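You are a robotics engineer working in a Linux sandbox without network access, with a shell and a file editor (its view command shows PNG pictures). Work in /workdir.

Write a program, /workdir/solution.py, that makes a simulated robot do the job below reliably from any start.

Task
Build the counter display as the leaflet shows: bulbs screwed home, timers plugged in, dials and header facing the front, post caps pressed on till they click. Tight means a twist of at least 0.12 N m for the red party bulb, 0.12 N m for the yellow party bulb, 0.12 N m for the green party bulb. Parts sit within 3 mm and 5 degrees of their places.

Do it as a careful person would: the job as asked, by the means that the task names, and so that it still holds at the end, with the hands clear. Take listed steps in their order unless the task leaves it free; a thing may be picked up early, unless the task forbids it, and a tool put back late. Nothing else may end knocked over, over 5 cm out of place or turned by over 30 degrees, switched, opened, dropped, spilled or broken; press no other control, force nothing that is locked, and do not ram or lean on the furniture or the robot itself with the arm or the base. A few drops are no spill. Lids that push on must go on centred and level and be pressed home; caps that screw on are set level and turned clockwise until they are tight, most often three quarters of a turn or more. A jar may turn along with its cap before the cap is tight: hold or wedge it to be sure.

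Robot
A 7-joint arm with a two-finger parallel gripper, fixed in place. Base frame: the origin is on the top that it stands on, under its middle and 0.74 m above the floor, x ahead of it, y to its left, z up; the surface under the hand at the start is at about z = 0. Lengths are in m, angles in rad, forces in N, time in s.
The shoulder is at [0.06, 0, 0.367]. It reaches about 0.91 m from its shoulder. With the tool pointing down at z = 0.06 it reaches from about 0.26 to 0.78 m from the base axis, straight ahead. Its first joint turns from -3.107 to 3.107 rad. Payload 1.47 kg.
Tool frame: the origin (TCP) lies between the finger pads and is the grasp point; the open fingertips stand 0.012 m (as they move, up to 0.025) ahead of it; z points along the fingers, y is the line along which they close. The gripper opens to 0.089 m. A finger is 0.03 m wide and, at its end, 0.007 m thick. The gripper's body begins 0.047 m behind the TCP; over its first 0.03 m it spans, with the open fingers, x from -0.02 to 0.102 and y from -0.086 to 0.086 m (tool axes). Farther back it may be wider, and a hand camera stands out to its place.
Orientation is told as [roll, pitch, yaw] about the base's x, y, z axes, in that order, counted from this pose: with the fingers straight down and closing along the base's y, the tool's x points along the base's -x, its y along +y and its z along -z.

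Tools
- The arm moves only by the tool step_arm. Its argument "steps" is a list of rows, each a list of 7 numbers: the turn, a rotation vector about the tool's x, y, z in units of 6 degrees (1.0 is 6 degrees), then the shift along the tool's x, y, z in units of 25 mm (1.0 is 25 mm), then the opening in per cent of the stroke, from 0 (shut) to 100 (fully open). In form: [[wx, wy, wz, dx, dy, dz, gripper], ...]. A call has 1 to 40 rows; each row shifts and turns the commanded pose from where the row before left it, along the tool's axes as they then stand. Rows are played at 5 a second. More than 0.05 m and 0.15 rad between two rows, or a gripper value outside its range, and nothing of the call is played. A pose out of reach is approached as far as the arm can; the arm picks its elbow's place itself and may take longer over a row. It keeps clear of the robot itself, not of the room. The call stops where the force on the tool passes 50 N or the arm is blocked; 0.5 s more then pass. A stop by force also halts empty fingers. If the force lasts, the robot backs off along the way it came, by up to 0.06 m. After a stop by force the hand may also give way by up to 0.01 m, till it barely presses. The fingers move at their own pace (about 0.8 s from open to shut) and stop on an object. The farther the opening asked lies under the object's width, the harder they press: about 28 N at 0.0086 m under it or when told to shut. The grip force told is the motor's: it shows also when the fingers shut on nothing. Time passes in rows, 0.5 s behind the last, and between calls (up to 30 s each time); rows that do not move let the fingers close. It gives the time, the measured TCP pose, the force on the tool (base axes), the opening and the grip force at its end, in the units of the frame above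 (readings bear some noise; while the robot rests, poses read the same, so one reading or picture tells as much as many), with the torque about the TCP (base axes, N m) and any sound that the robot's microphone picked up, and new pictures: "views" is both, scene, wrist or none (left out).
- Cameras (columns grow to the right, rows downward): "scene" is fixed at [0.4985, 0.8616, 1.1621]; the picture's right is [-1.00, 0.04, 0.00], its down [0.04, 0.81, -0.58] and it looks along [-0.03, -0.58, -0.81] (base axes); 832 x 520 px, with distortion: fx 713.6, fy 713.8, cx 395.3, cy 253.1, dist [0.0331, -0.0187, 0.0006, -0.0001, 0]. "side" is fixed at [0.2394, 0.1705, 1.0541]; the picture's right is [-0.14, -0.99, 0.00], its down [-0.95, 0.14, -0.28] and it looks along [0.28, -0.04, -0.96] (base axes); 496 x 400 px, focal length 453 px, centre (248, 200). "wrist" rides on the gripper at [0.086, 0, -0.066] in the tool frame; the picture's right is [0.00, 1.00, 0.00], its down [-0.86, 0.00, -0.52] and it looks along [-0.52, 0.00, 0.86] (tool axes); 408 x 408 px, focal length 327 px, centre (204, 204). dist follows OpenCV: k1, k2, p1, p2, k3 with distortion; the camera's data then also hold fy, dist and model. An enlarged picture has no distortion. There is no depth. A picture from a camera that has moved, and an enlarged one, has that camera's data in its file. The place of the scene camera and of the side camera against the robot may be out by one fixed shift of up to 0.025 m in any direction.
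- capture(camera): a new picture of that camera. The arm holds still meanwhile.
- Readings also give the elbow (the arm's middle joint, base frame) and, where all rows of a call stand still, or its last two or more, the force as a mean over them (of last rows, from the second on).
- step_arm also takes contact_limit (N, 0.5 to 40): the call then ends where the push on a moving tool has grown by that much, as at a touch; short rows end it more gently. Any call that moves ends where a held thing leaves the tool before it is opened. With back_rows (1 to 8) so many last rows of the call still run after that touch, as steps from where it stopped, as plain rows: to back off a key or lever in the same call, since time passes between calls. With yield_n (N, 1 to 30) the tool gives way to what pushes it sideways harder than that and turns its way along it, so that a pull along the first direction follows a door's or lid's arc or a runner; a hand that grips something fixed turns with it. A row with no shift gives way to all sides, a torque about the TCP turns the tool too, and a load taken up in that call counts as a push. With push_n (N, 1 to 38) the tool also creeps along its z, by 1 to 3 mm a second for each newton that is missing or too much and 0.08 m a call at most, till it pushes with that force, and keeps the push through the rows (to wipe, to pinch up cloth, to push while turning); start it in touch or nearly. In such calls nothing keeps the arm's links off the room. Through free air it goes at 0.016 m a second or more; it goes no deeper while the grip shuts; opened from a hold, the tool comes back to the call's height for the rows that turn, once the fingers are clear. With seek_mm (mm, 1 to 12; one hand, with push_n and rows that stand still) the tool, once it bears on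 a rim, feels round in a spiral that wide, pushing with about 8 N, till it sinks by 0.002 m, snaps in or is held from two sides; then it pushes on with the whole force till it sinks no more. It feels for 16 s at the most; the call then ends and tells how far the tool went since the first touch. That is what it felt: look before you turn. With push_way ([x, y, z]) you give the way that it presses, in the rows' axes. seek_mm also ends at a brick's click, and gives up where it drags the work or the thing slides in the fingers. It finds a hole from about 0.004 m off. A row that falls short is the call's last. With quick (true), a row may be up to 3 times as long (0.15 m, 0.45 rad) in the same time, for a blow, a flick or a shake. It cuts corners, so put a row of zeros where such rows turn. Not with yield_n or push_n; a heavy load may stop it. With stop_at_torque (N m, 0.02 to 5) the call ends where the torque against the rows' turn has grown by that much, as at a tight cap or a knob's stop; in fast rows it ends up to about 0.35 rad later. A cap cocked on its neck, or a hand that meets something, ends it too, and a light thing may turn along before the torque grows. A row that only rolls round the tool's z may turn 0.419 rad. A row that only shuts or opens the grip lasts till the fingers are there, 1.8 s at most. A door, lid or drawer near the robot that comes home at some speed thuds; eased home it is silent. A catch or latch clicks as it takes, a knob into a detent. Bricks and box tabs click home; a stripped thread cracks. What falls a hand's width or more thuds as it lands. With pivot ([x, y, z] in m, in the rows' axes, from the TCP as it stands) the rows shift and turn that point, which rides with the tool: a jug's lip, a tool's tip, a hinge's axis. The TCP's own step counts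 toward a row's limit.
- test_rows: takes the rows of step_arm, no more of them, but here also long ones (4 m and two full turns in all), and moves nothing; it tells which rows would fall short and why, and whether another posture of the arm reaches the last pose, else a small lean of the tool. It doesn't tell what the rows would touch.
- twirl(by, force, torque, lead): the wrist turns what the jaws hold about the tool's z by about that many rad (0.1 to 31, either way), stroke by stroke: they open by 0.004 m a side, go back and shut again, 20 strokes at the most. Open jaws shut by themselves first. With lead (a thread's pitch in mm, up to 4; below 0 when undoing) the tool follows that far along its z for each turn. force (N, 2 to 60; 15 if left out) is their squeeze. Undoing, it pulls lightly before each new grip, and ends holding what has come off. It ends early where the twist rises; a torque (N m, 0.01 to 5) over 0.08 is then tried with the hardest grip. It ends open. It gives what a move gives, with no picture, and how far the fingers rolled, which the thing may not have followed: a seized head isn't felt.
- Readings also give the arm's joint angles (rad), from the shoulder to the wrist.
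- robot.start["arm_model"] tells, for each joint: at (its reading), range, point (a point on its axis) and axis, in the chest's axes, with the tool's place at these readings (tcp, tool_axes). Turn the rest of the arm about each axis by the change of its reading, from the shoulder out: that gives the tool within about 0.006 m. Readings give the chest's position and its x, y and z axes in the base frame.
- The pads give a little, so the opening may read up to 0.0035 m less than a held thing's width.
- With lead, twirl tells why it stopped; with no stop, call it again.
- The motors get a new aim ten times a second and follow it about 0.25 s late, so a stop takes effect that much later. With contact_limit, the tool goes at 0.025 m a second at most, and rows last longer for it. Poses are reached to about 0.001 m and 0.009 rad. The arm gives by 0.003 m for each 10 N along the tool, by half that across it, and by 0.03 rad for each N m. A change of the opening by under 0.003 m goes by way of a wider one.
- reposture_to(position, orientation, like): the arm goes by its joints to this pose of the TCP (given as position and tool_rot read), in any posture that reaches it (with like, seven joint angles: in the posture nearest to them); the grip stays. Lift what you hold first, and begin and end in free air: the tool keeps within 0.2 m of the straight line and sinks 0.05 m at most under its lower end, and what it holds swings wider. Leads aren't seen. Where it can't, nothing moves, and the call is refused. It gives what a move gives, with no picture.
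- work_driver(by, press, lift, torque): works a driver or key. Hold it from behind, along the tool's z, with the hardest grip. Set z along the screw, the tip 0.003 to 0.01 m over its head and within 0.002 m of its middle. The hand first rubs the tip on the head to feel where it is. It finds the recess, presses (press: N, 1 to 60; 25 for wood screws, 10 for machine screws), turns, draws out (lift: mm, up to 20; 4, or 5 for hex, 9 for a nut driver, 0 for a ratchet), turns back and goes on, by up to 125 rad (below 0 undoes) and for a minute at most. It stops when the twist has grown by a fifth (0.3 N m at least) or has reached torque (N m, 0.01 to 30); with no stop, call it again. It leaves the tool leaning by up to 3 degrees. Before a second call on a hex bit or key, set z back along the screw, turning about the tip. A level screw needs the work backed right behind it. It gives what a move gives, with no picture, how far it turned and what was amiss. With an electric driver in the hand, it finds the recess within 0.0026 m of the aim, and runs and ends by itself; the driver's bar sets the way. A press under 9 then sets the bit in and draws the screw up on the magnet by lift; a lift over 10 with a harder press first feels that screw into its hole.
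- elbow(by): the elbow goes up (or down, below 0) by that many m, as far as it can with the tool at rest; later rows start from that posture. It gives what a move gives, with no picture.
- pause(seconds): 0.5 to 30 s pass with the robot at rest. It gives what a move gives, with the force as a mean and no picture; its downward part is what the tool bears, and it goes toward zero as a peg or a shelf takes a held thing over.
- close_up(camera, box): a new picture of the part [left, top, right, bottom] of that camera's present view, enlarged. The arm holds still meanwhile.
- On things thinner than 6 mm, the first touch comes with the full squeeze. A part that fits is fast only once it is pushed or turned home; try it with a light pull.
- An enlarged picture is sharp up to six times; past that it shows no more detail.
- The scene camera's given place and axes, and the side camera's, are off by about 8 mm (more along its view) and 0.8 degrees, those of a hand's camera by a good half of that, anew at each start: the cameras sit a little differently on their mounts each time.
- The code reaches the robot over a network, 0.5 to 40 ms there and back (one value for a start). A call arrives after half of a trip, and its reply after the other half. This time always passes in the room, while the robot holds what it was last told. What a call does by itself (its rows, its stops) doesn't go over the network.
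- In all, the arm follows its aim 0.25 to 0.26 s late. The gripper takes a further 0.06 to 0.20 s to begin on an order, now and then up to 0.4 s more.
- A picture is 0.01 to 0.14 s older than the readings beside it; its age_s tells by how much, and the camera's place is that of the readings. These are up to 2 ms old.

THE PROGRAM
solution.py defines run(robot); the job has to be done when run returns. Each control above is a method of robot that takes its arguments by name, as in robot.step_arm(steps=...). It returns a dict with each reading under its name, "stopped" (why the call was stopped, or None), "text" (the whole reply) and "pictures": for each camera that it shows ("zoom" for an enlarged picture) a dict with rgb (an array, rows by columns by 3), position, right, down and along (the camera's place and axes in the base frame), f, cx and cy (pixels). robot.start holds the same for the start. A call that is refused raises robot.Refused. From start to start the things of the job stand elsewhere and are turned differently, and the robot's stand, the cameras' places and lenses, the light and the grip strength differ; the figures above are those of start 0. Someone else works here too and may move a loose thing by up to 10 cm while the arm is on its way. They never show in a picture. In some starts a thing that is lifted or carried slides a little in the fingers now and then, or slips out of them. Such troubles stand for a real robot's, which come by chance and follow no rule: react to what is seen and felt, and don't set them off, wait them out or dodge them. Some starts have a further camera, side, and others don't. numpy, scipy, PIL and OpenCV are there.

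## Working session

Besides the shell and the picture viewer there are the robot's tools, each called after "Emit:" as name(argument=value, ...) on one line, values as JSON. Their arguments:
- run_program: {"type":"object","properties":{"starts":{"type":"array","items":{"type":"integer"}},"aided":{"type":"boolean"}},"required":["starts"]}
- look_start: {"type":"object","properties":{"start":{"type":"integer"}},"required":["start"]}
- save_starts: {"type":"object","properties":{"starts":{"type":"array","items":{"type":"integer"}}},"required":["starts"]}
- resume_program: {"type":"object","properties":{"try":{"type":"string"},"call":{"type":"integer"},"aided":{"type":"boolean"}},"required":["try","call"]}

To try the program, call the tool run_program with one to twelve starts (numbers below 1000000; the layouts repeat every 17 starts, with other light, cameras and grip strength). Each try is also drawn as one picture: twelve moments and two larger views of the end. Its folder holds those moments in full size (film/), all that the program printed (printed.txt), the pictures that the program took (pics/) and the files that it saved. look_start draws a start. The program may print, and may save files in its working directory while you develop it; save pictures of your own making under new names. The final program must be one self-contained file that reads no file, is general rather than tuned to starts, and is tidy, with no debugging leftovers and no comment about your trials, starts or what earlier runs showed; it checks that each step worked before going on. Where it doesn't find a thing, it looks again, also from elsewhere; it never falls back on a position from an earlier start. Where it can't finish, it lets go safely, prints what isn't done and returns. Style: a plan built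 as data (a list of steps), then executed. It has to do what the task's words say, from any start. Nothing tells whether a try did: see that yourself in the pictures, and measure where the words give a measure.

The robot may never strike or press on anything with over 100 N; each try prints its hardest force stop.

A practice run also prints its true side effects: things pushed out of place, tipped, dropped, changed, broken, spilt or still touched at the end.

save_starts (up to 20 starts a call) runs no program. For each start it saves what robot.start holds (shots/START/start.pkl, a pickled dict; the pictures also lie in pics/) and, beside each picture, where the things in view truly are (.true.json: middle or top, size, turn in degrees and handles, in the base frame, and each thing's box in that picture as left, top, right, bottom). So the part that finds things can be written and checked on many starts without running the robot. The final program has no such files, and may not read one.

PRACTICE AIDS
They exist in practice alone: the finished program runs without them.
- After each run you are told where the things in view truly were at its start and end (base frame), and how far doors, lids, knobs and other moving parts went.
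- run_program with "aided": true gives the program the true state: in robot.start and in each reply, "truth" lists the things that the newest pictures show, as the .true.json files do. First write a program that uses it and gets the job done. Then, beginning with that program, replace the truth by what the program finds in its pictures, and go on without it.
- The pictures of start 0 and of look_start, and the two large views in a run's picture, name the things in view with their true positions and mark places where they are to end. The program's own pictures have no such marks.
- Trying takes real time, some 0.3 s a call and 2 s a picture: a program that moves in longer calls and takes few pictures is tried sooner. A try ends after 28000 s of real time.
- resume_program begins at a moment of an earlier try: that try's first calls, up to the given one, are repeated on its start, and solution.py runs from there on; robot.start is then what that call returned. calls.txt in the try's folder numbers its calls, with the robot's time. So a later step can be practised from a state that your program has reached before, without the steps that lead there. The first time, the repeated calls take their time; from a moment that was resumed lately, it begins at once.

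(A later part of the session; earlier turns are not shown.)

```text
                                                                                                                                                                                                                                                                                                                                                                                                                                                                                                                                                                                                                                                                                                                                                                                                                                                                                                                                                                                                                                                                                                                                                                                                                                                                                                                                                                                                                                                                                                                                                                                                                                                                                                                                                                                                                                                                                                                                                                                                                                                                                                                                                                                                                                                                                                                                                                                                                           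                                                                   plinth moved [ 0.6 -0.5] worst (1.1, 'left post') [] NOT DONE [] [] calls 460 real 520 cpu 54 pics 78

start 140: the program ran to its end; ended at 771 s after 482 calls; force stops 0; side effects: none; picture: runs/042_start140/film.png
truly, at the start (base frame, m): grooved post middle [0.286, 0.445, 0.098], turned -90.0 degrees; grooved post middle [0.386, 0.445, 0.098], turned -90.0 degrees; header board middle [0.346, 0.515, 0.074], turned 0.0 degrees; red price ticket middle [0.371, 0.365, 0.027], turned -90.0 degrees; yellow price ticket middle [0.441, 0.365, 0.027], turned -90.0 degrees; green price ticket middle [0.301, 0.365, 0.027], turned -90.0 degrees; post cap middle [0.218, 0.443, 0.018], turned 75.0 degrees; post cap middle [0.22, 0.342, 0.018], turned -111.0 degrees; red party bulb middle [0.416, -0.125, 0.048], turned -90.0 degrees; yellow party bulb middle [0.236, -0.125, 0.048], turned -90.0 degrees; green party bulb middle [0.326, -0.125, 0.048], turned -90.0 degrees; dial timer middle [0.271, -0.24, 0.04], turned -90.0 degrees; dial timer middle [0.39, -0.213, 0.036], turned 171.0 degrees; display leaflet middle [0.597, 0.118, 0.133], turned -90.0 degrees; display kit board middle [0.326, 0.12, 0.019], turned -90.0 degrees; display plinth middle [0.256, 0.12, 0.04], turned -90.0 degrees
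truly, at the end (base frame, m): grooved post middle [0.322, 0.239, 0.124], turned -90.0 degrees; grooved post middle [0.322, -0.001, 0.124], turned 90.0 degrees; header board middle [0.322, 0.12, 0.135], turned -90.0 degrees; red price ticket middle [0.189, 0.191, 0.053], turned -90.0 degrees; yellow price ticket middle [0.19, 0.119, 0.053], turned -90.0 degrees; green price ticket middle [0.19, 0.047, 0.053], turned -90.0 degrees; post cap middle [0.322, 0.239, 0.212], turned 0.0 degrees; post cap middle [0.322, -0.001, 0.212], turned -180.0 degrees; red party bulb middle [0.26, 0.191, 0.083], turned -28.0 degrees; yellow party bulb middle [0.261, 0.119, 0.083], turned -28.0 degrees; green party bulb middle [0.261, 0.047, 0.083], turned -57.0 degrees; dial timer middle [0.233, 0.268, 0.066], turned -90.0 degrees; dial timer middle [0.234, -0.029, 0.066], turned -90.0 degrees; display plinth middle [0.256, 0.119, 0.04], turned -90.0 degrees; display kit board middle [0.326, 0.12, 0.019], turned -90.0 degrees; display leaflet middle [0.597, 0.118, 0.133], turned -90.0 degrees
                                                                                                                                                                                                                                                                                                                                                                                                                                                                                                                                                                                                                                                                                                                                                                                                                                                                                                                                                                                                                                                                                                                                                                                                                                                                                                                                                         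                                                                                                                                                                                                                                                                                                                                                                                                                                                                                                                                                                                                                                                                                                                                                                                                                                                                                                                                                                                                                                                                                                            plinth moved [0.8 0.4] worst (1.4, 'left timer') [] NOT DONE ['slot in the green ticket'] [] calls 482 real 568 cpu 59 pics 85

start 144: the program ran to its end; ended at 766 s after 486 calls; force stops 0; side effects: none; picture: runs/042_start144/film.png
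truly, at the start (base frame, m): grooved post middle [0.694, 0.289, 0.098], turned -135.0 degrees; grooved post middle [0.764, 0.218, 0.098], turned -135.0 degrees; header board middle [0.786, 0.296, 0.074], turned -45.0 degrees; red price ticket middle [0.697, 0.172, 0.027], turned -135.0 degrees; yellow price ticket middle [0.747, 0.123, 0.027], turned -135.0 degrees; green price ticket middle [0.648, 0.222, 0.027], turned -135.0 degrees; post cap middle [0.63, 0.331, 0.018], turned -135.0 degrees; post cap middle [0.581, 0.282, 0.018], turned -135.0 degrees; red party bulb middle [0.407, -0.209, 0.048], turned -111.0 degrees; yellow party bulb middle [0.277, -0.079, 0.048], turned 17.0 degrees; green party bulb middle [0.319, -0.142, 0.048], turned -135.0 degrees; dial timer middle [0.196, -0.193, 0.038], turned -50.0 degrees; dial timer middle [0.291, -0.277, 0.04], turned -135.0 degrees; display leaflet middle [0.683, -0.16, 0.133], turned -135.0 degrees; display kit board middle [0.492, 0.031, 0.019], turned -135.0 degrees; display plinth middle [0.443, 0.081, 0.04], turned -135.0 degrees
truly, at the end (base frame, m): grooved post middle [0.575, 0.119, 0.124], turned -135.0 degrees; grooved post middle [0.405, -0.051, 0.124], turned 45.0 degrees; header board middle [0.49, 0.035, 0.135], turned -135.0 degrees; red price ticket middle [0.447, 0.177, 0.053], turned -135.0 degrees; yellow price ticket middle [0.396, 0.127, 0.053], turned -135.0 degrees; green price ticket middle [0.346, 0.076, 0.053], turned -135.0 degrees; post cap middle [0.405, -0.051, 0.212], turned -135.0 degrees; post cap middle [0.575, 0.119, 0.212], turned 134.0 degrees; red party bulb middle [0.498, 0.128, 0.083], turned -74.0 degrees; yellow party bulb middle [0.275, -0.106, 0.035],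 turned -7.0 degrees; green party bulb middle [0.396, 0.026, 0.083], turned -103.0 degrees; dial timer middle [0.323, -0.008, 0.066], turned -135.0 degrees; dial timer middle [0.533, 0.201, 0.066], turned -135.0 degrees; display plinth middle [0.443, 0.08, 0.04], turned -135.0 degrees; display kit board middle [0.492, 0.031, 0.019], turned -135.0 degrees; display leaflet middle [0.683, -0.16, 0.133], turned -135.0 degrees
                                                                                                                                                                                                                                                                                                                                                                                                                                                                                                                                                                                                                                                                                                                                                                                                                                                                                                                                                                                                                                                                                                                                                                                                                                                                                                                                                                                                                                                                                                                                                                                                                                                                                                                                                                                                                                                                                                                                                                                                                                                      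                                                                                                                                                                                                                                                                                                                                             plinth moved [-0.9  1.1] worst (254.9, 'yellow bulb') ['screw in the yellow bulb [250.3   7.7 -47.5] yaw 0 tilt 107'] NOT DONE ['screw in the yellow bulb'] [] calls 486 real 584 cpu 73 pics 92
```

```bash
cd /workdir; echo 144; sed -n '/== screw in the yellow/,/== screw in the green/p' runs/042_start144/printed.txt | cut -c1-170 | head -24; echo 140;  sed -n '/== slot in the green/,/== stand up the left/p' runs/042_start140/printed.txt | cut -c1-170 | head -30;  sed -n '/== look over/,$p' runs/042_start140/printed.txt | cut -c1-170 | head -12; echo 143; sed -n '/== stand up the left/,$p' runs/042_start143/printed.txt | grep -v "^ find.*False\|^ spot.*False" | cut -c1-170 | head -50
```

```text
144
== screw in the yellow bulb call 108 t=202
 choose 110  lean 15 seat 15 roll 0 w 45 
  ~heard 113 step_arm thud
  ~moved 113 step_arm t=207 yellow party bulb [230.  -4.  48.] -> [262.  36.  45.] yaw 17.0 -26.0 tilt 145 tcp [220.   9. 127.]
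 spot 114 yellow party bulb False err [-32.4 -38.2   3.2] yaw - tilt 0.0/143 sup 0.28 n 26
 spot 114 yellow party bulb False err [-32.4 -38.2   3.2] yaw - tilt 0.0/143 sup 0.28 n 26
 find 114 yellow party bulb False err [-32.4 -38.2   3.2] yaw - tilt 0.0/143 cpu 0.1
  ~moved 115 step_arm t=208 yellow party bulb [262.  35.  45.] -> [251.  13.  35.] yaw -26.0 -7.0 tilt 107 tcp [220.   9. 127.]
 spot 117 yellow party bulb False err [-21.1 -16.9  13.2] yaw - tilt 0.0/107 sup 0.00 n 0
 study 117 - 121 yellow party bulb True at [265.  31.  35.] views 2 err [-0.1  0.2  0.3] yaw - tilt 108.2/107 sup 0.82 n 146 cpu 3
 find 117 yellow party bulb True err [-0.1  0.2  0.3] yaw - tilt 108.2/107 cpu 2.9
 spot 123 yellow party bulb True err [-0.7  0.5  0.3] yaw - tilt 108.2/107 sup 0.84 n 87
 spot 123 green party bulb True err [-0.9  0.8  0.2] yaw - tilt 0.0/0 sup 0.96 n 46
 spot 123 dial timer True err [-0.2  0.4 -0.7] yaw 0 tilt 24.3/24 sup 0.94 n 96
screw in the yellow bulb: there is no way to take hold of it
 spot 125 yellow party bulb True err [-0.5  0.1  0.3] yaw - tilt 108.2/107 sup 0.83 n 86
 spot 125 green party bulb True err [-0.7  0.5  0.2] yaw - tilt 0.0/0 sup 0.96 n 46
 spot 125 dial timer True err [-0.1 -0.1 -0.8] yaw 0 tilt 24.3/24 sup 0.96 n 98
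screw in the yellow bulb: there is no way to take hold of it
 spot 127 yellow party bulb True err [-0.6  0.2  0.3] yaw - tilt 108.2/107 sup 0.77 n 79
 spot 127 green party bulb True err [-0.8  0.6  0.2] yaw - tilt 0.0/0 sup 1.00 n 48
 spot 127 dial timer True err [-0.1  0.  -0.8] yaw 0 tilt 24.3/24 sup 0.95 n 96
screw in the yellow bulb: there is no way to take hold of it
 spot 129 yellow party bulb True err [-0.5  0.3  0.3] yaw - tilt 108.2/107 sup 0.83 n 85
140
== slot in the green ticket call 281 t=474
 spot 284 green price ticket True err [-0.1  0.2 -0.1] yaw 0 tilt 0.8/0 sup 0.99 n 79
 choose 286  lean 17 seat 17 roll 0 w 50 
 spot 291 green price ticket True err [ 0.2 -0.8 -0.1] yaw 0 tilt 0.8/0 sup 0.95 n 76
 hold 298 foot shift [ 0.5  0.1 -0.5] turn [-0.2  1.   0.2] err [ 0.5 -1.1  0.3] yaw 0 tilt 1.0/1 sup 0.93 n 134
  touch 301 foot [ 70.6 -66.1  41.6] goal [ 72.  -66.   37.2] F [ 2.1 -1.7 -0.8] M [-6. -9.  4.] 
  ~stopped 302 step_arm stopped in row 2: it sank and bears again, or is held from two sides; the commanded pose is now the measured one
 sunk 303 9.0 of 9.2
 confirm 309 True views 1 0.72 err [0.1 0.4 2.1] yaw 0 tilt 1.3/0 true off [-0.5 -0.2  0. ] sup 0.91 n 43
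== stand up the left post call 309 t=525
== slot in the green ticket call 459 t=750
 spot 462 green price ticket True err [ 1.8 -0.6 -0.3] yaw 0 tilt 177.9/0 sup 1.00 n 35
slot in the green ticket: there is no way to take hold of it
 spot 464 green price ticket True err [ 1.6 -0.7 -0.3] yaw -1 tilt 177.9/0 sup 1.00 n 35
slot in the green ticket: there is no way to take hold of it
 spot 466 green price ticket True err [ 1.5 -0.8 -0.3] yaw 0 tilt 177.9/0 sup 1.00 n 35
slot in the green ticket: there is no way to take hold of it
 spot 468 green price ticket True err [ 1.9 -0.3 -0.3] yaw 0 tilt 177.9/0 sup 0.94 n 33
slot in the green ticket: there is no way to take hold of it
 spot 470 green price ticket True err [ 1.7 -0.9 -0.3] yaw 0 tilt 177.9/0 sup 0.97 n 34
slot in the green ticket: there is no way to take hold of it
 spot 472 green price ticket True err [ 1.8 -0.9 -0.3] yaw 0 tilt 177.9/0 sup 1.00 n 35
slot in the green ticket: there is no way to take hold of it
 spot 474 green price ticket True err [ 1.6 -0.9 -0.3] yaw -1 tilt 177.9/0 sup 0.97 n 34
slot in the green ticket: there is no way to take hold of it
 spot 476 green price ticket True err [ 0.8 -1.  -0.4] yaw 0 tilt 177.9/0 sup 1.00 n 35
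slot in the green ticket: there is no way to take hold of it
 spot 478 green price ticket True err [ 1.7 -0.8 -0.4] yaw 0 tilt 177.9/0 sup 0.97 n 34
slot in the green ticket: there is no way to take hold of it
 spot 480 green price ticket True err [ 1.9 -0.7 -0.4] yaw 0 tilt 177.9/0 sup 1.00 n 35
== look over call 437
 confirm 445 True views 1 0.29 err [ 0.6 -0.   0.2] yaw 1 tilt 1.3/0 true off [-0.5 -0.6  0. ] sup 0.91 n 60
 confirm 449 True views 1 0.32 err [ 1.3 -0.3 -0.8] yaw 0 tilt 1.6/0 true off [-0.5  0.1  0. ] sup 0.91 n 62
 confirm 459 False views 3 35.59 err [ 1.2 -0.7 -0.3] yaw 0 tilt 177.9/0 true off [-0.5 -0.2  0. ] sup 0.78 n 122
== slot in the green ticket call 459 t=750
 spot 462 green price ticket True err [ 1.8 -0.6 -0.3] yaw 0 tilt 177.9/0 sup 1.00 n 35
slot in the green ticket: there is no way to take hold of it
 spot 464 green price ticket True err [ 1.6 -0.7 -0.3] yaw -1 tilt 177.9/0 sup 1.00 n 35
slot in the green ticket: there is no way to take hold of it
 spot 466 green price ticket True err [ 1.5 -0.8 -0.3] yaw 0 tilt 177.9/0 sup 1.00 n 35
slot in the green ticket: there is no way to take hold of it
 spot 468 green price ticket True err [ 1.9 -0.3 -0.3] yaw 0 tilt 177.9/0 sup 0.94 n 33
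143
== stand up the left post call 303 t=504
 choose 305  lean 0 seat 0 roll 0 w 16 
 spot 310 grooved post True err [-0.1  2.8 -0.6] yaw 0 tilt 1.5/0 sup 0.88 n 80
 hold 317 foot shift [-4.  -1.   0.1] turn [ 0.3 -1.   0.1] err [ 0.4  0.7 -0.1] yaw 0 tilt 1.3/2 sup 0.78 n 83
 sunk 322 35.7 of 35.0
 confirm 327 True views 1 0.22 err [ 0.4  0.4 -0.7] yaw -1 tilt 0.2/0 true off [-0.4 -0.7  0.5] sup 0.74 n 37
== stand up the right post call 327 t=538
 choose 329  lean 0 seat 0 roll 0 w 16 
 spot 333 grooved post True err [-2.2  0.7 -0.6] yaw 0 tilt 1.3/0 sup 0.87 n 78
 hold 340 foot shift [-3.2 -0.1 -0.5] turn [ 0.  -1.3 -0. ] err [1.  0.6 0.1] yaw -1 tilt 1.2/1 sup 0.64 n 73
 sunk 345 34.7 of 35.0
 confirm 350 True views 1 0.13 err [-0.4  0.5 -0.6] yaw 0 tilt 0.1/0 true off [ 0.6 -0.5  0.5] sup 0.76 n 38
== slide in the header call 350 t=575
 spot 352 header board True err [0.  0.4 0. ] yaw 0 tilt 0.2/0 sup 0.89 n 80
 choose 354  lean 0 seat 0 roll 0 w 3 
 spot 357 header board True err [-1.   0.4 -0. ] yaw 0 tilt 0.8/0 sup 0.94 n 32
 sunk 385 142.1 of 142.0
 confirm 390 True views 1 0.28 err [0.5 1.4 0.8] yaw 0 tilt 0.3/0 true off [-0.4 -1.1  0. ] sup 0.56 n 30
== press on the left cap call 390 t=624
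 choose 392  lean 15 seat 15 roll 0 w 23 
 spot 395 post cap True err [ 0.1  0.9 -0. ] yaw 0 tilt 0.0/0 sup 0.96 n 44
 hold 401 foot shift [-0.4  0.  -1. ] turn [ 0.  -0.4 -0. ] err [0.3 0.8 0.4] yaw 0 tilt 0.3/1 sup 0.85 n 82
  ~heard 405 step_arm snap
 sunk 405 8.6 of 9.0
 confirm 409 True views 1 0.13 err [0.4 0.8 0.3] yaw 0 tilt 0.3/0 true off [-0.4 -0.7  0. ] sup 0.62 n 50
== press on the right cap call 409 t=649
 choose 411  lean 15 seat 15 roll 0 w 23 
 spot 416 post cap True err [ 0.2  0.7 -0.1] yaw 0 tilt 0.0/0 sup 0.96 n 44
 spot 421 post cap True err [-0.4  0.2  0. ] yaw 2 tilt 0.0/0 sup 0.73 n 32
press on the right cap: the hand met something on its way to the part
 choose 423  lean 17 seat 15 roll 7 w 23 
 spot 426 post cap True err [-0.4  0.5  0. ] yaw 0 tilt 0.0/0 sup 1.00 n 46
 hold 433 foot shift [-0.3  1.  -0.5] turn [-0.1 -0.5  0.1] err [ 0.   1.  -0.7] yaw -2 tilt 0.3/8 sup 0.55 n 44
  ~heard 437 step_arm snap
 sunk 437 9.9 of 9.0
 confirm 441 True views 1 0.32 err [ 0.6  0.2 -0.4] yaw 1 tilt 0.6/0 true off [-0.4 -0.5  0. ] sup 0.69 n 55
== look over call 441
 confirm 452 True views 1 0.21 err [0.1 1.1 0.5] yaw 1 tilt 0.5/0 true off [ 0.2 -0.9  0. ] sup 0.87 n 59
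 confirm 454 True views 1 0.12 err [0.  0.3 0.2] yaw 0 tilt 0.3/0 true off [ 0.2 -0.1  0. ] sup 0.85 n 58
 confirm 456 True views 1 0.18 err [ 0.2  0.7 -0.3] yaw 0 tilt 0.8/0 true off [ 0.2 -0.3  0. ] sup 0.79 n 53
 confirm 463 False views 3 18.20 err [ 0.4  0.1 -1.9] yaw -91 tilt 0.2/0 true off [-0.4 -0.5  0.5] sup 0.56 n 85
== stand up the right post call 463 t=729
 choose 465  lean 65 seat 65 roll 0 w 16 
 spot 468 grooved post True err [ 1.4  0.5 -0.5] yaw -91 tilt 0.9/0 sup 0.88 n 35
  ~heard 471 step_arm pop
  ~moved 471 step_arm t=742 header board [ -1.  64. 135.] -> [ -3.  64. 168.] yaw -90.0 -90.0 tilt 3 tcp [139.  65. 145.]
  ~moved 471 step_arm t=742 post cap [-121.   64.  212.] -> [-158.   64.  184.] yaw -90.0 90.0 tilt 171 tcp [139.  65. 145.]
  ~moved 471 step_arm t=742 post cap [119.  65. 212.] -> [119.  65. 251.] yaw -89.0 -89.0 tilt 0 tcp [139.  65. 145.]
  ~heard 472 step_arm thud
  ~moved 472 step_arm t=742 header board [ -3.  64. 168.] -> [ -5.  64. 190.] yaw -90.0 -90.0 tilt 3 tcp [138.  65. 167.]
```

```bash
cd /workdir && wc -l dev/src/*.py && cat dev/src/80_build.py dev/src/90_main.py
```

```text
    95 dev/src/00_head.py
   171 dev/src/10_kin.py
   120 dev/src/20_arm.py
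   281 dev/src/30_vision.py
   109 dev/src/40_kit.py
   396 dev/src/50_parts.py
   205 dev/src/60_cell.py
   486 dev/src/70_eyes.py
   487 dev/src/80_build.py
    52 dev/src/90_main.py
  2402 total
# ---------------------------------------------------------------- handling the parts

@dataclass
class Step:
    """Which kind of part goes where, and the methods that start it in its seat and bring it home.

    `mouth` is its pose in the kit frame as it enters its seat.
    """
    title: str
    kind: Kind
    mouth: np.ndarray
    start: str
    finish: str
    part: Part = None
    state: str = 'open'

    def goal(self, kit):
        return raised(kit @ self.mouth, -self.kind.sunk)


class Builder:
    HOVER, LIFT = 0.06, 0.04
    FROM_RACK = 8.0

    def __init__(self, robot, plan):
        self.plan = plan
        self.arm = Arm(robot)
        self.cell = Cell(self.arm)
        self.eyes = Eyes(self.cell)
        self.grip = self.taken_from = None

    def perform(self, step, tries=10):
        """Carries out a step, trying again when something goes wrong; True once it is seen to be done."""
        lost = False
        for _ in range(tries):
            try:
                if lost:
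                    lost = False
                    self.eyes.retrace(step.part, (self.taken_from, raised(self.cell.kit @ step.mouth, -step.kind.fall)))
                    step.state = 'started' if self.is_in_seat(step) else 'open'
                if step.state == 'open':
                    if not (self.cell.held and self.cell.held.kind is step.kind):
                        self.fetch(step)
                    getattr(self, step.start)(step)
                if step.state == 'started':
                    getattr(self, step.finish)(step)
                self.confirm(step)
                return True
            except Trouble as trouble:
                print(f'{step.title}: {trouble}')
                if isinstance(trouble, Lost):
                    self.release()
                    lost, step.part.seen = True, False
        if self.cell.held:
            self.set_down(self.taken_from)
        return False

    def is_in_seat(self, step):
        """Whether the part was seen standing in its seat, if not all the way down."""
        part, kind = step.part, step.kind
        goal = kind.nearest(step.goal(self.cell.kit), part.pose)
        x, y, z = apply(inv(goal), part.pose[:3, 3])
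        return part.seen and np.hypot(x, y) < 0.004 and z < kind.sunk and apart(goal, part.pose)[1] < 20 * DEG

    def confirm(self, step):
        """Looks whether the part is home.  If not, it is due for another push, or for a new start."""
        part, goal = step.part, step.goal(self.cell.kit)
        part.fitted = self.eyes.inspect(part, goal)
        if part.fitted and step.state != 'started':
            step.state = 'done'
            return
        if not part.seen:
            self.eyes.refind_plinth()
            self.eyes.search(part)
        worth_a_push = self.is_in_seat(step) and (step.state != 'pressed' or step.kind.clicks)
        step.state = 'started' if worth_a_push else 'open'
        raise Trouble('it does not sit in its place')

    def look_over(self):
        """Checks the whole display once more; gives the steps that have come undone."""
        cell = self.cell
        cell.open_to(STROKE)
        views = [self.eyes.look_at(apply(cell.kit, 0.1 * Z), 0.4, azimuth(cell.kit[:, 0]) + side, 35 * DEG, margin=0.04)
                 for side in (-30 * DEG, -150 * DEG)]
        for step in self.plan:
            if not self.eyes.shows_home(step.part, step.goal(cell.kit), views):
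                with contextlib.suppress(Trouble):
                    self.confirm(step)
        return [step for step in self.plan if step.state != 'done']

    def stand_back(self):
        """Lays down what is still in the hand, and takes the hand away from the display."""
        if self.cell.held:
            self.set_down(self.taken_from)
        if self.cell.kit is not None:
            self.eyes.look_at(apply(self.cell.kit, 0.1 * Z), 0.4, margin=0.06)

    # ------------------------------------------------------------ picking up

    def rate_grips(self, part, grips, places, taking=False):
        """What each grip costs on each short way of the part (n, m, 4, 4), at whose start the hand comes or goes."""
        costs = np.zeros((len(grips), len(places)))
        openings = np.array([(grip.opening if taking else grip.width + 0.009, grip.width) for grip in grips])
        tools = np.array([grip.on(places) if taking else places @ grip.tool for grip in grips])
        for opening, width in np.unique(openings, axis=0):
            rows = (openings == (opening, width)).all(1)
            paths = tools[rows].reshape(-1, *places.shape[1:])
            paths = np.concatenate([paths[:, :1] @ pose(-self.HOVER * Z), paths], axis=1)
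            balls = np.vstack([hand_balls(opening), finger_balls(width)])
            costs[rows] = self.cell.rate(paths, balls, self.cell.blocks(part)).reshape(-1, len(places))
        leans = tilt_of(tools[:, :, 0] @ DOWN)
        return costs + 0.5 * leans + leans ** 2

    def seatings(self, step, part, grips):
        """The ways to seat a part (its pose at the mouth, its leading corner, its way out), and their costs."""
        kind, ways, extras = step.kind, [], []
        corners = sorted({corner for grip in grips for corner in grip.corners})
        for (turn, extra), corner in itertools.product([(turn, 0) for turn in kind.alike] + kind.makeshifts, corners):
            mouth = self.cell.kit @ step.mouth @ turn
            extras.append([extra if corner in grip.corners else np.inf for grip in grips])
            ways.append((mouth, corner, [raised(mouth, -kind.depth), mouth @ kind.entering(corner, 0, -0.005),
                                         mouth @ kind.entering(corner, 0, kind.outlook)]))
        return ways, self.rate_grips(part, grips, np.array([way[2] for way in ways])) + np.transpose(extras)

    def lifts(self, poses):
        return np.stack([poses, raised(poses, self.LIFT)], axis=1)

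    def takings(self, part):
        """The ways to take a part up: the cost, its pose, and the grip."""
        poses = part.kind.righted(part.pose) @ np.array(part.kind.alike)
        costs = self.rate_grips(part, part.kind.grips, self.lifts(poses), True)
        return [(row.min() + grip.cost, poses[row.argmin()], grip)
                for row, grip in zip(costs, part.kind.grips) if np.isfinite(row.min())]

    def direct_moves(self, step, part, takings):
        """Moves that lead straight to the seat: the cost, the part, its pose, the grip, and its pose at the end."""
        if not takings:
            return []
        ways, costs = self.seatings(step, part, [grip for *_, grip in takings])
        return [(cost + row.min(), part, T, grip, ways[row.argmin()][2][0])
                for (cost, T, grip), row in zip(takings, costs)]

    def stopovers(self, step, part, takings):
        """Moves that put the part down where it can be taken up for its seat, or else nearer to upright."""
        kind, moves = step.kind, []
        seatings, racks = self.seatings(step, part, kind.grips)[1].min(1), self.cell.free_racks(part)
        if len(racks):
            rackings = self.rate_grips(part, kind.grips, self.lifts(racks)).min(1)
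            seatings = np.minimum(seatings, self.FROM_RACK + rackings)
        seatings += [grip.cost for grip in kind.grips]
        for effort, rest, spots in self.resting_places(part):
            def handiest(offers, count):
                offers = [(cost + lean, T, grip, rest @ turn) for cost, T, grip in offers for turn in kind.alike
                          if (lean := tilt_of(rest @ turn @ grip.tool @ DOWN)) < 62 * DEG and np.isfinite(cost)]
                return sorted(offers, key=lambda offer: offer[0])[:count]

            layings, onward = handiest(takings, 180 // len(spots)), np.full(len(spots), effort)
            for cost, _, grip, lying in handiest(zip(seatings, seatings, kind.grips), 12 * bool(layings)):
                onward = np.minimum(onward, cost + self.rate_grips(part, [grip], self.lifts(spots @ lying), True)[0])
            for cost, T, grip, lying in layings:
                row = self.rate_grips(part, [grip], self.lifts(spots @ lying))[0] + onward
                moves.append((cost + row.min(), part, T, grip, spots[row.argmin()] @ lying))
        return moves

    def resting_places(self, part):
        """The ways to put a part down: what it may cost to go on from there, its pose at a spot, and the spots."""
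        spots, racks = self.cell.free_spots(part), self.cell.free_racks(part)
        return ([(20.0 + 6 * stage, rest, spots) for stage, rest in part.kind.rests if stage in part.kind.steady]
                + [(self.FROM_RACK, np.eye(4), racks)] * bool(len(racks)))

    def clearings(self, _, part, takings):
        """Moves that put a loose neighbour elsewhere, if there are then more ways to take the part."""
        cell, parts, moves = self.cell, self.cell.parts, []
        for other in parts:
            if other.seen and not other.fitted and 0 < norm((other.place - part.place)[:2]) < 0.15:
                cell.parts = [each for each in parts if each is not other]
                gain, cell.parts = len(self.takings(part)) - len(takings), parts
                steps = [step for step in self.plan if step.kind is other.kind and step.state != 'done']
                if gain > 0 and steps:
                    moves += [(cost - 3 * np.log(gain), *move)
                              for cost, *move in self.stopovers(steps[0], other, self.takings(other))
                              if apart(move[-1], other.pose)[0] > 0.05]
        return moves

    def choose(self, step):
        """The part to take next, the grip, and where to put it down if it is not to go straight to the step's seat."""
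        parts = [part for part in self.cell.parts if part.kind is step.kind and not part.fitted]
        parts = [step.part] if step.part in parts else parts
        for part in parts:
            if not part.seen:
                self.eyes.search(part)
        takings = {part: self.takings(part) for part in parts if part.seen}
        for plan_moves in (self.direct_moves, self.stopovers, self.clearings):
            moves = [move for part, ways in takings.items() for move in plan_moves(step, part, ways)]
            for cost, part, T, grip, end in sorted(moves, key=lambda move: move[0])[:40]:
                if np.isfinite(cost) and self.arm.can_reach(grip.on(T)) and self.arm.can_reach(end @ grip.tool):
                    part.pose = T
                    return part, grip, None if plan_moves == self.direct_moves else end
        step.part = None
        for part in takings:
            self.eyes.review(part.place)
        raise Trouble('there is no way to take hold of it' if takings else 'it is nowhere to be seen')

    def fetch(self, step):
        """Picks a part up in a grip that will do for its seat."""
        cell, eyes = self.cell, self.eyes
        if cell.held:
            self.set_down(self.taken_from)
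        if isinstance(step.kind, Card):
            eyes.face(next(part for part in cell.parts if part.kind is step.kind))
        hidden = False
        for _ in range(8):
            part, grip, stopover = self.choose(step)
            planned = part.pose
            cell.open_to(grip.opening)
            cell.travel(grip.on(planned) @ pose(-self.HOVER * Z))
            view = eyes.view()
            if not (eyes.track(part, view) or hidden):
                eyes.search(part, view)
                hidden = part.seen and is_near(part.kind.nearest(part.pose, planned), planned, 0.005, 0.15)
            elif is_near(grip.on(planned), grip.on(part.kind.righted(part.pose)), 0.006, 0.12):
                step.part, part.seen, hidden = part, True, False
                self.take(part, grip)
                if stopover is None:
                    return
                self.set_down(stopover)
        raise Trouble('it does not keep still')

    def take(self, part, grip):
        part.pose = part.kind.righted(part.pose)
        arm, target = self.arm, grip.on(part.pose)
        complaint = 'the hand met something on its way to the part'
        if arm.move(target @ pose(-0.05 * Z), target, pace=0.005, contact_limit=4):
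            if carried(target[None], finger_balls(grip.width))[0, :, 2].min() < self.cell.level(part.place) + 0.006:
                arm.move(raised(target, -0.007), pace=0.001, contact_limit=2)
                arm.glide(raised(arm.tool, tip_reach(grip.width) - tip_reach(grip.opening) + 0.0003))
                target[2, 3] = arm.tool[2, 3]
            hold = pose(apply(inv(arm.tool), target[:3, 3]) * (1, 0, 1)) @ inv(grip.tool)
            arm.set_opening(0.0)
            complaint = 'the fingers did not close on the part'
            if 0.55 * grip.width < arm.gap < grip.width + 0.003:
                self.grip, self.taken_from, arm.width = grip, part.pose @ spin(X, grip.tip), grip.width
                self.cell.carry(part, hold)
                if arm.move(raised(arm.tool, self.LIFT), pace=0.005, contact_limit=14):
                    return
                complaint = 'the part is stuck'
                self.release()
            arm.set_opening(grip.opening)
        self.cell.misses.append((target, 3))
        arm.glide(target @ pose(-self.HOVER * Z), pace=0.01)
        self.eyes.review(part.place)
        raise Trouble(complaint)

    # ------------------------------------------------------------ putting down

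    def put(self, *poses, **options):
        """Moves the held part through poses; True if nothing stopped it."""
        return self.arm.move(*(T @ inv(self.cell.hold) for T in poses), **options)

    def sunk(self, mouth):
        return mouth[2, 3] - (self.arm.tool @ self.cell.hold)[2, 3]

    def release(self):
        """Notes that the hand is empty."""
        self.cell.held.pose, self.arm.width = self.arm.tool @ self.cell.hold, 0.0
        self.cell.carry(None, None)

    def let_go(self):
        self.release()
        self.arm.set_opening(self.grip.width + 0.009)
        self.withdraw()

    def withdraw(self):
        arm = self.arm
        goal = arm.tool @ pose(-0.055 * Z)
        arm.glide(goal, pace=0.015)
        if apart(arm.tool, goal)[0] > 0.004:
            arm.glide(goal, pace=0.015)

    def feel(self):
        """Lets the held part, which bears on the rim of a hole, feel round for the way in."""
        arm = self.arm
        arm.play(arm.still(2), push_n=6, seek_mm=4, push_way=(-arm.tool[2, :3]).tolist())

    def check_hold(self, view):
        """Measures how the part lies in the hand; a card between the pads shows the camera too little for that."""
        if not self.grip.is_flat:
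            self.eyes.check_hold(view, self.grip.rolls)

    def present_grip(self):
        return replace(self.grip, tool=inv(self.cell.hold))

    def set_down(self, wish):
        """Lowers the held part till it touches, and lets go: as wished if the hand can, or else where there is room."""
        part, kind = self.cell.held, self.cell.held.kind
        options = [(0, wish)] + [(effort, spot @ rest @ turn) for effort, rest, spots in self.resting_places(part)
                                 for spot in spots for turn in kind.alike]
        extras, places = map(np.array, zip(*options))
        T = places[np.argmin(self.rate_grips(part, [self.present_grip()], self.lifts(places))[0] + extras)]
        self.cell.travel(raised(T, self.LIFT) @ inv(self.cell.hold))
        self.check_hold(self.eyes.view())
        if self.put(raised(T, 0.015), pace=0.005, contact_limit=4):
            self.put(raised(T, -0.01), pace=0.002, contact_limit=3)
        if self.sunk(T) < -0.004 and tilt_of(T) < 0.3 and not self.grip.is_flat:
            self.feel()
        self.let_go()
        part.pose = raised(part.pose, T[2, 3] - part.pose[2, 3])

    # ------------------------------------------------------------ starting a part in its seat

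    def line_up(self, step):
        """Brings the held part over its seat and looks at both; gives its pose at the mouth and the leading corner."""
        cell, eyes = self.cell, self.eyes
        for _ in range(4):
            hold, kit = cell.hold, cell.kit
            ways, costs = self.seatings(step, cell.held, [self.present_grip()])
            if not np.isfinite(costs.min()):
                break
            mouth, corner, way = ways[costs.argmin()]
            cell.travel(way[-1] @ inv(hold))
            view = eyes.view()
            self.check_hold(view)
            if not eyes.check_plinth(view):
                eyes.refind_plinth()
            elif is_near(hold, cell.hold, 0.008, 0.06):
                return cell.kit @ inv(kit) @ mouth, corner
        self.set_down(self.taken_from)
        raise Trouble('it lies badly in the hand')

    def push_in(self, step, mouth):
        """Pushes the part down as far as it goes with the force that suits it."""
        arm, kind = self.arm, step.kind
        if kind.depth - self.sunk(mouth) > 0.015:
            arm.move(raised(arm.tool, self.sunk(mouth) - kind.depth + 0.005), pace=0.005, contact_limit=kind.push)
        for _ in range(3):
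            arm.move(raised(arm.tool, self.sunk(mouth) - kind.depth - 0.012), pace=0.002, contact_limit=kind.push)
            if self.sunk(mouth) > kind.depth - (0.008 if kind.clicks else 0.002):
                break

    def back_out(self, mouth):
        """Lifts the part off a seat that it does not enter, and notes that the hand fared badly there."""
        self.cell.misses.append((raised(mouth, -self.cell.held.kind.depth) @ self.grip.tool, 1))
        self.arm.glide(raised(self.arm.tool, max(self.sunk(mouth), 0) + 0.03), pace=0.008)

    def lower_in(self, step):
        """Lowers the held part into the mouth of its seat, feeling for it if need be, and pushes it in."""
        arm, kind = self.arm, step.kind
        arm.clicked = False
        for aside in (0, 0.0007, -0.0007):
            mouth = self.line_up(step)[0] @ pose(aside * Y)
            if self.put(raised(mouth, 0.007), pace=0.005, contact_limit=kind.touch + 2):
                for _ in range(2):
                    if self.sunk(mouth) < -0.003:
                        self.put(raised(mouth, -kind.probe), pace=0.0015, contact_limit=kind.touch)
            if self.sunk(mouth) < kind.bite:
                self.feel()
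            if self.sunk(mouth) > kind.bite:
                self.push_in(step, mouth)
            if kind.bite < self.sunk(mouth) < kind.depth + 0.009 or (kind.clicks and arm.clicked):
                step.state = 'home' if (arm.clicked if kind.clicks else kind.depth == kind.sunk) else 'started'
                return self.let_go()
            self.back_out(mouth)
        self.set_down(self.taken_from)
        raise Trouble('it does not find its seat')

    def ease_in(self, step):
        """Lowers the header level into both grooves.

        A corner that catches would turn it in the fingers, so it goes in short steps, and aside if it starts to twist.
        """
        arm, kind = self.arm, step.kind
        mouth, idle, top, twists = self.line_up(step)[0], arm.torque, 0.024, 0

        def twist():
            return (arm.torque - idle) @ mouth[:3, 1]

        for x, y in ((0, 0), (1, 0), (0, 1), (0, -1), (2, 0), (1, 1), (1, -1), (-1, 0), (3, 0)):
            aim = mouth @ pose((x * np.copysign(0.003, twists), y * 0.0025, 0))
            if all(self.put(raised(aim, height), contact_limit=kind.touch) and abs(twist()) < 0.12
                   for height in np.arange(top, -kind.probe, -0.002)):
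                self.push_in(step, mouth)
                break
            twists += twist()
            arm.glide(raised(arm.tool, 0.007))
            top = -self.sunk(mouth)
        if self.sunk(mouth) > kind.bite:
            step.state = 'home'
            return self.let_go()
        self.back_out(mouth)
        self.set_down(self.taken_from)
        raise Trouble('it does not find its grooves')

    def hook_in(self, step):
        """Hooks one lower corner of a ticket into its slot, brings it up to the slot's end, levels it and lowers it."""
        arm, kind = self.arm, step.kind
        if 0 in self.grip.corners:
            return self.lower_in(step)
        mouth, corner = self.line_up(step)

        def hang(inset, height, slope=1.0, **options):
            return self.put(pose(aside * mouth[:3, 1]) @ mouth @ kind.entering(corner, inset, height, slope), **options)

        def corner_place():
            x, _, z = apply(inv(mouth) @ arm.tool @ self.cell.hold, corner * kind.HALF * X)
            return kind.HALF - corner * x, z

        def is_at_end(stops):
            """The farther a stop is from where the slot should end, the more often it has to recur."""
            repeats = sum(abs(stop - stops[-1]) < 0.0005 + kind.SLACK / 4 for stop in stops)
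            return repeats > np.searchsorted((0.0008, 0.0015 + kind.SLACK), abs(stops[-1]))

        height, clear, stops = -kind.HOOK, 0.008, []
        for aside in (0, 0.001, -0.001, 0):
            if hang(0.004, clear, pace=0.005, contact_limit=5) and hang(0.004, height, pace=0.0015, contact_limit=3.5):
                break
            clear = corner_place()[1] + 0.006
        else:
            # A corner that is stopped wherever it is tried has met the slot's bottom: the ticket hangs that much lower.
            slide = corner_place()[1] + kind.depth
            if slide < 0.02:
                self.cell.carry(self.cell.held, inv(arm.tool) @ raised(arm.tool @ self.cell.hold, -slide))
            height = corner_place()[1] + 0.004
            hang(0.004, height)
        for force in np.arange(1.6, 3.7, 0.4):
            if hang(-0.007 - 2 * kind.SLACK, height, pace=0.0007, contact_limit=force):
                break
            stops.append(corner_place()[0] + kind.SLACK)
            if is_at_end(stops):
                hang(stops[-1], height, 0, turn=kind.SLOPE / 10, contact_limit=4)
                hang(stops[-1], 0.003 - kind.depth, 0, pace=0.002, contact_limit=4)
                if self.sunk(mouth) > 0.002:
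                    self.push_in(step, mouth)
                if self.sunk(mouth) > kind.bite:
                    step.state = 'home'
                    return self.let_go()
                break
        self.back_out(mouth)
        self.set_down(self.taken_from)
        raise Trouble('it does not find its slot')

    # ------------------------------------------------------------ bringing a part home

    def press_home(self, step):
        """Presses on the middle of the part's top with the tips of the shut fingers."""
        arm, cell, kind = self.arm, self.cell, step.kind
        cell.open_to(0.0)
        top = apply(step.goal(np.eye(4)), kind.top)
        leans = [spin(axis, lean) for axis in (X, Y) for lean in both_ways(0, 12, 24, 36)]
        tools = np.array([cell.kit @ hand_pose(top, side) @ lean @ pose(-tip_reach(0) * Z)
                          for side in (0, np.pi) for lean in leans])
        costs = cell.rate(np.stack([raised(tools, 0.04), tools], axis=1), hand_balls(0), cell.blocks(step.part), -0.002)
        tool = tools[np.argmin(costs + 3 * tilt_of(tools @ DOWN))]
        above = raised(tool, 0.025 + step.part.pose[2, 3] - step.goal(cell.kit)[2, 3])
        cell.travel(above)
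        arm.move(raised(tool, -0.01), pace=0.003, contact_limit=4)
        arm.move(raised(tool, -0.02), pace=0.001, contact_limit=kind.press - 6)
        step.state, step.part.pose = 'pressed', step.goal(cell.kit)
        arm.glide(raised(above, 0.02), pace=0.015)
        cell.open_to(0.06)

    def screw_home(self, step):
        """Turns a bulb clockwise, stroke by stroke, till it is tight; the camera keeps away from the robot."""
        arm, cell, kind = self.arm, self.cell, step.kind
        swing, wide, firm, twist = 1.5, 2 * kind.RADIUS + 0.012, 2 * kind.RADIUS - 0.0045, 0.2
        globe = apply(raised(step.goal(cell.kit), 0.006), kind.anchor)
        tool = hand_pose(globe, azimuth(globe - arm.chain.shoulder) + swing)
        cell.open_to(wide)
        cell.travel(raised(tool, self.HOVER))
        arm.picture()
        if not arm.move(tool, pace=0.005, contact_limit=4):
            self.withdraw()
            return
        for _ in range(9):
            arm.opening = firm
            nudge_in = [[0, 0, 0, 0, 0, 0.0007 / 0.025, arm.per_cent()]]
            tight = not arm.play(arm.still() + nudge_in + arm.roll(2 * swing, 0.2), stop_at_torque=twist)
            tight = tight and not arm.play(arm.roll(0.5, 0.04), stop_at_torque=twist)
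            arm.set_opening(wide)
            if tight:
                step.state, step.part.pose = 'home', step.goal(cell.kit)
                return self.withdraw()
            back = wrap(azimuth(tool[:, 0]) - azimuth(arm.tool[:, 0]) - swing) + swing
            arm.play(arm.roll(-back, 0.4))
            arm.glide(tool)
        self.withdraw()


# ---------------------------------------------------------------- the job

BULBS = {'red': Bulb(RED), 'yellow': Bulb(YELLOW), 'green': Bulb(GREEN)}
TICKETS = {'red': Ticket(RED), 'yellow': Ticket(YELLOW), 'green': Ticket(GREEN)}
TIMER, POST, HEADER, CAP = Timer(), Post(), Header(BLUE), Cap(ORANGE)
SIDES = ('left', 'right')
POST_TOP = PLINTH_TOP + Post.LENGTH

# The places that the kit board has for its parts; they only tell where to look first.
HOMES = ([(BULBS[colour], pose((0.245, y, BOARD_TOP))) for colour, y in zip(BULBS, (0.16, -0.02, 0.07))]
         + [(TIMER, pose((0.36, y, BOARD_TOP + 0.003))) for y in (0.015, 0.145)]
         + [(TICKETS[colour], pose(foot)) for colour, foot in zip(TICKETS, TICKET_RACKS)]
         + [(POST, pose((-0.325, y, BOARD_TOP))) for y in (0.03, 0.13)]
         + [(HEADER, pose((-0.395, 0.09, BOARD_TOP), np.pi / 2 * Z))]
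         + [(CAP, pose((x, -0.045, BOARD_TOP))) for x in (-0.31, -0.24)])


def make_plan():
    """The leaflet's steps in their order."""
    return ([Step(f'screw in the {colour} bulb', BULBS[colour], pose(top), 'lower_in', 'screw_home')
             for colour, top in zip(BULBS, LAMPS)]
            + [Step(f'plug in the {side} timer', TIMER, pose(top), 'lower_in', 'press_home')
               for side, top in zip(SIDES, OUTLETS)]
            + [Step(f'slot in the {colour} ticket', TICKETS[colour], pose(top), 'hook_in', 'press_home')
               for colour, top in zip(TICKETS, SLOTS)]
            + [Step(f'stand up the {side} post', POST, pose(top) @ turn, 'lower_in', 'press_home')
               for side, top, turn in zip(SIDES, SLEEVES, turns(2))]
            + [Step('slide in the header', HEADER, pose((0, SLEEVES[0][1], POST_TOP)), 'ease_in', 'press_home')]
            + [Step(f'press on the {side} cap', CAP, pose((*top[:2], POST_TOP)), 'lower_in', 'press_home')
               for side, top in zip(SIDES, SLEEVES)])


def build(builder):
    """Goes through the plan.  Among parts of one sort, one that gives trouble gets another turn after the others."""
    builder.eyes.survey(HOMES)
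    for _, steps in itertools.groupby(builder.plan, lambda step: type(step.kind)):
        troubled = [step for step in list(steps) if not builder.perform(step)]
        if not all(builder.perform(step) for step in troubled):
            return
    for step in builder.look_over():
        builder.perform(step, 1 if step.state == 'started' else 10)


def run(robot):
    builder = Builder(robot, make_plan())
    for stage in (build, Builder.stand_back):
        try:
            stage(builder)
        except (Trouble, robot.Refused) as trouble:
            print(f'Stopped: {trouble}')
    left = [step.title for step in builder.plan if step.state != 'done']
    print('Not done: ' + '; '.join(left) if left else 'The display is built.')
```

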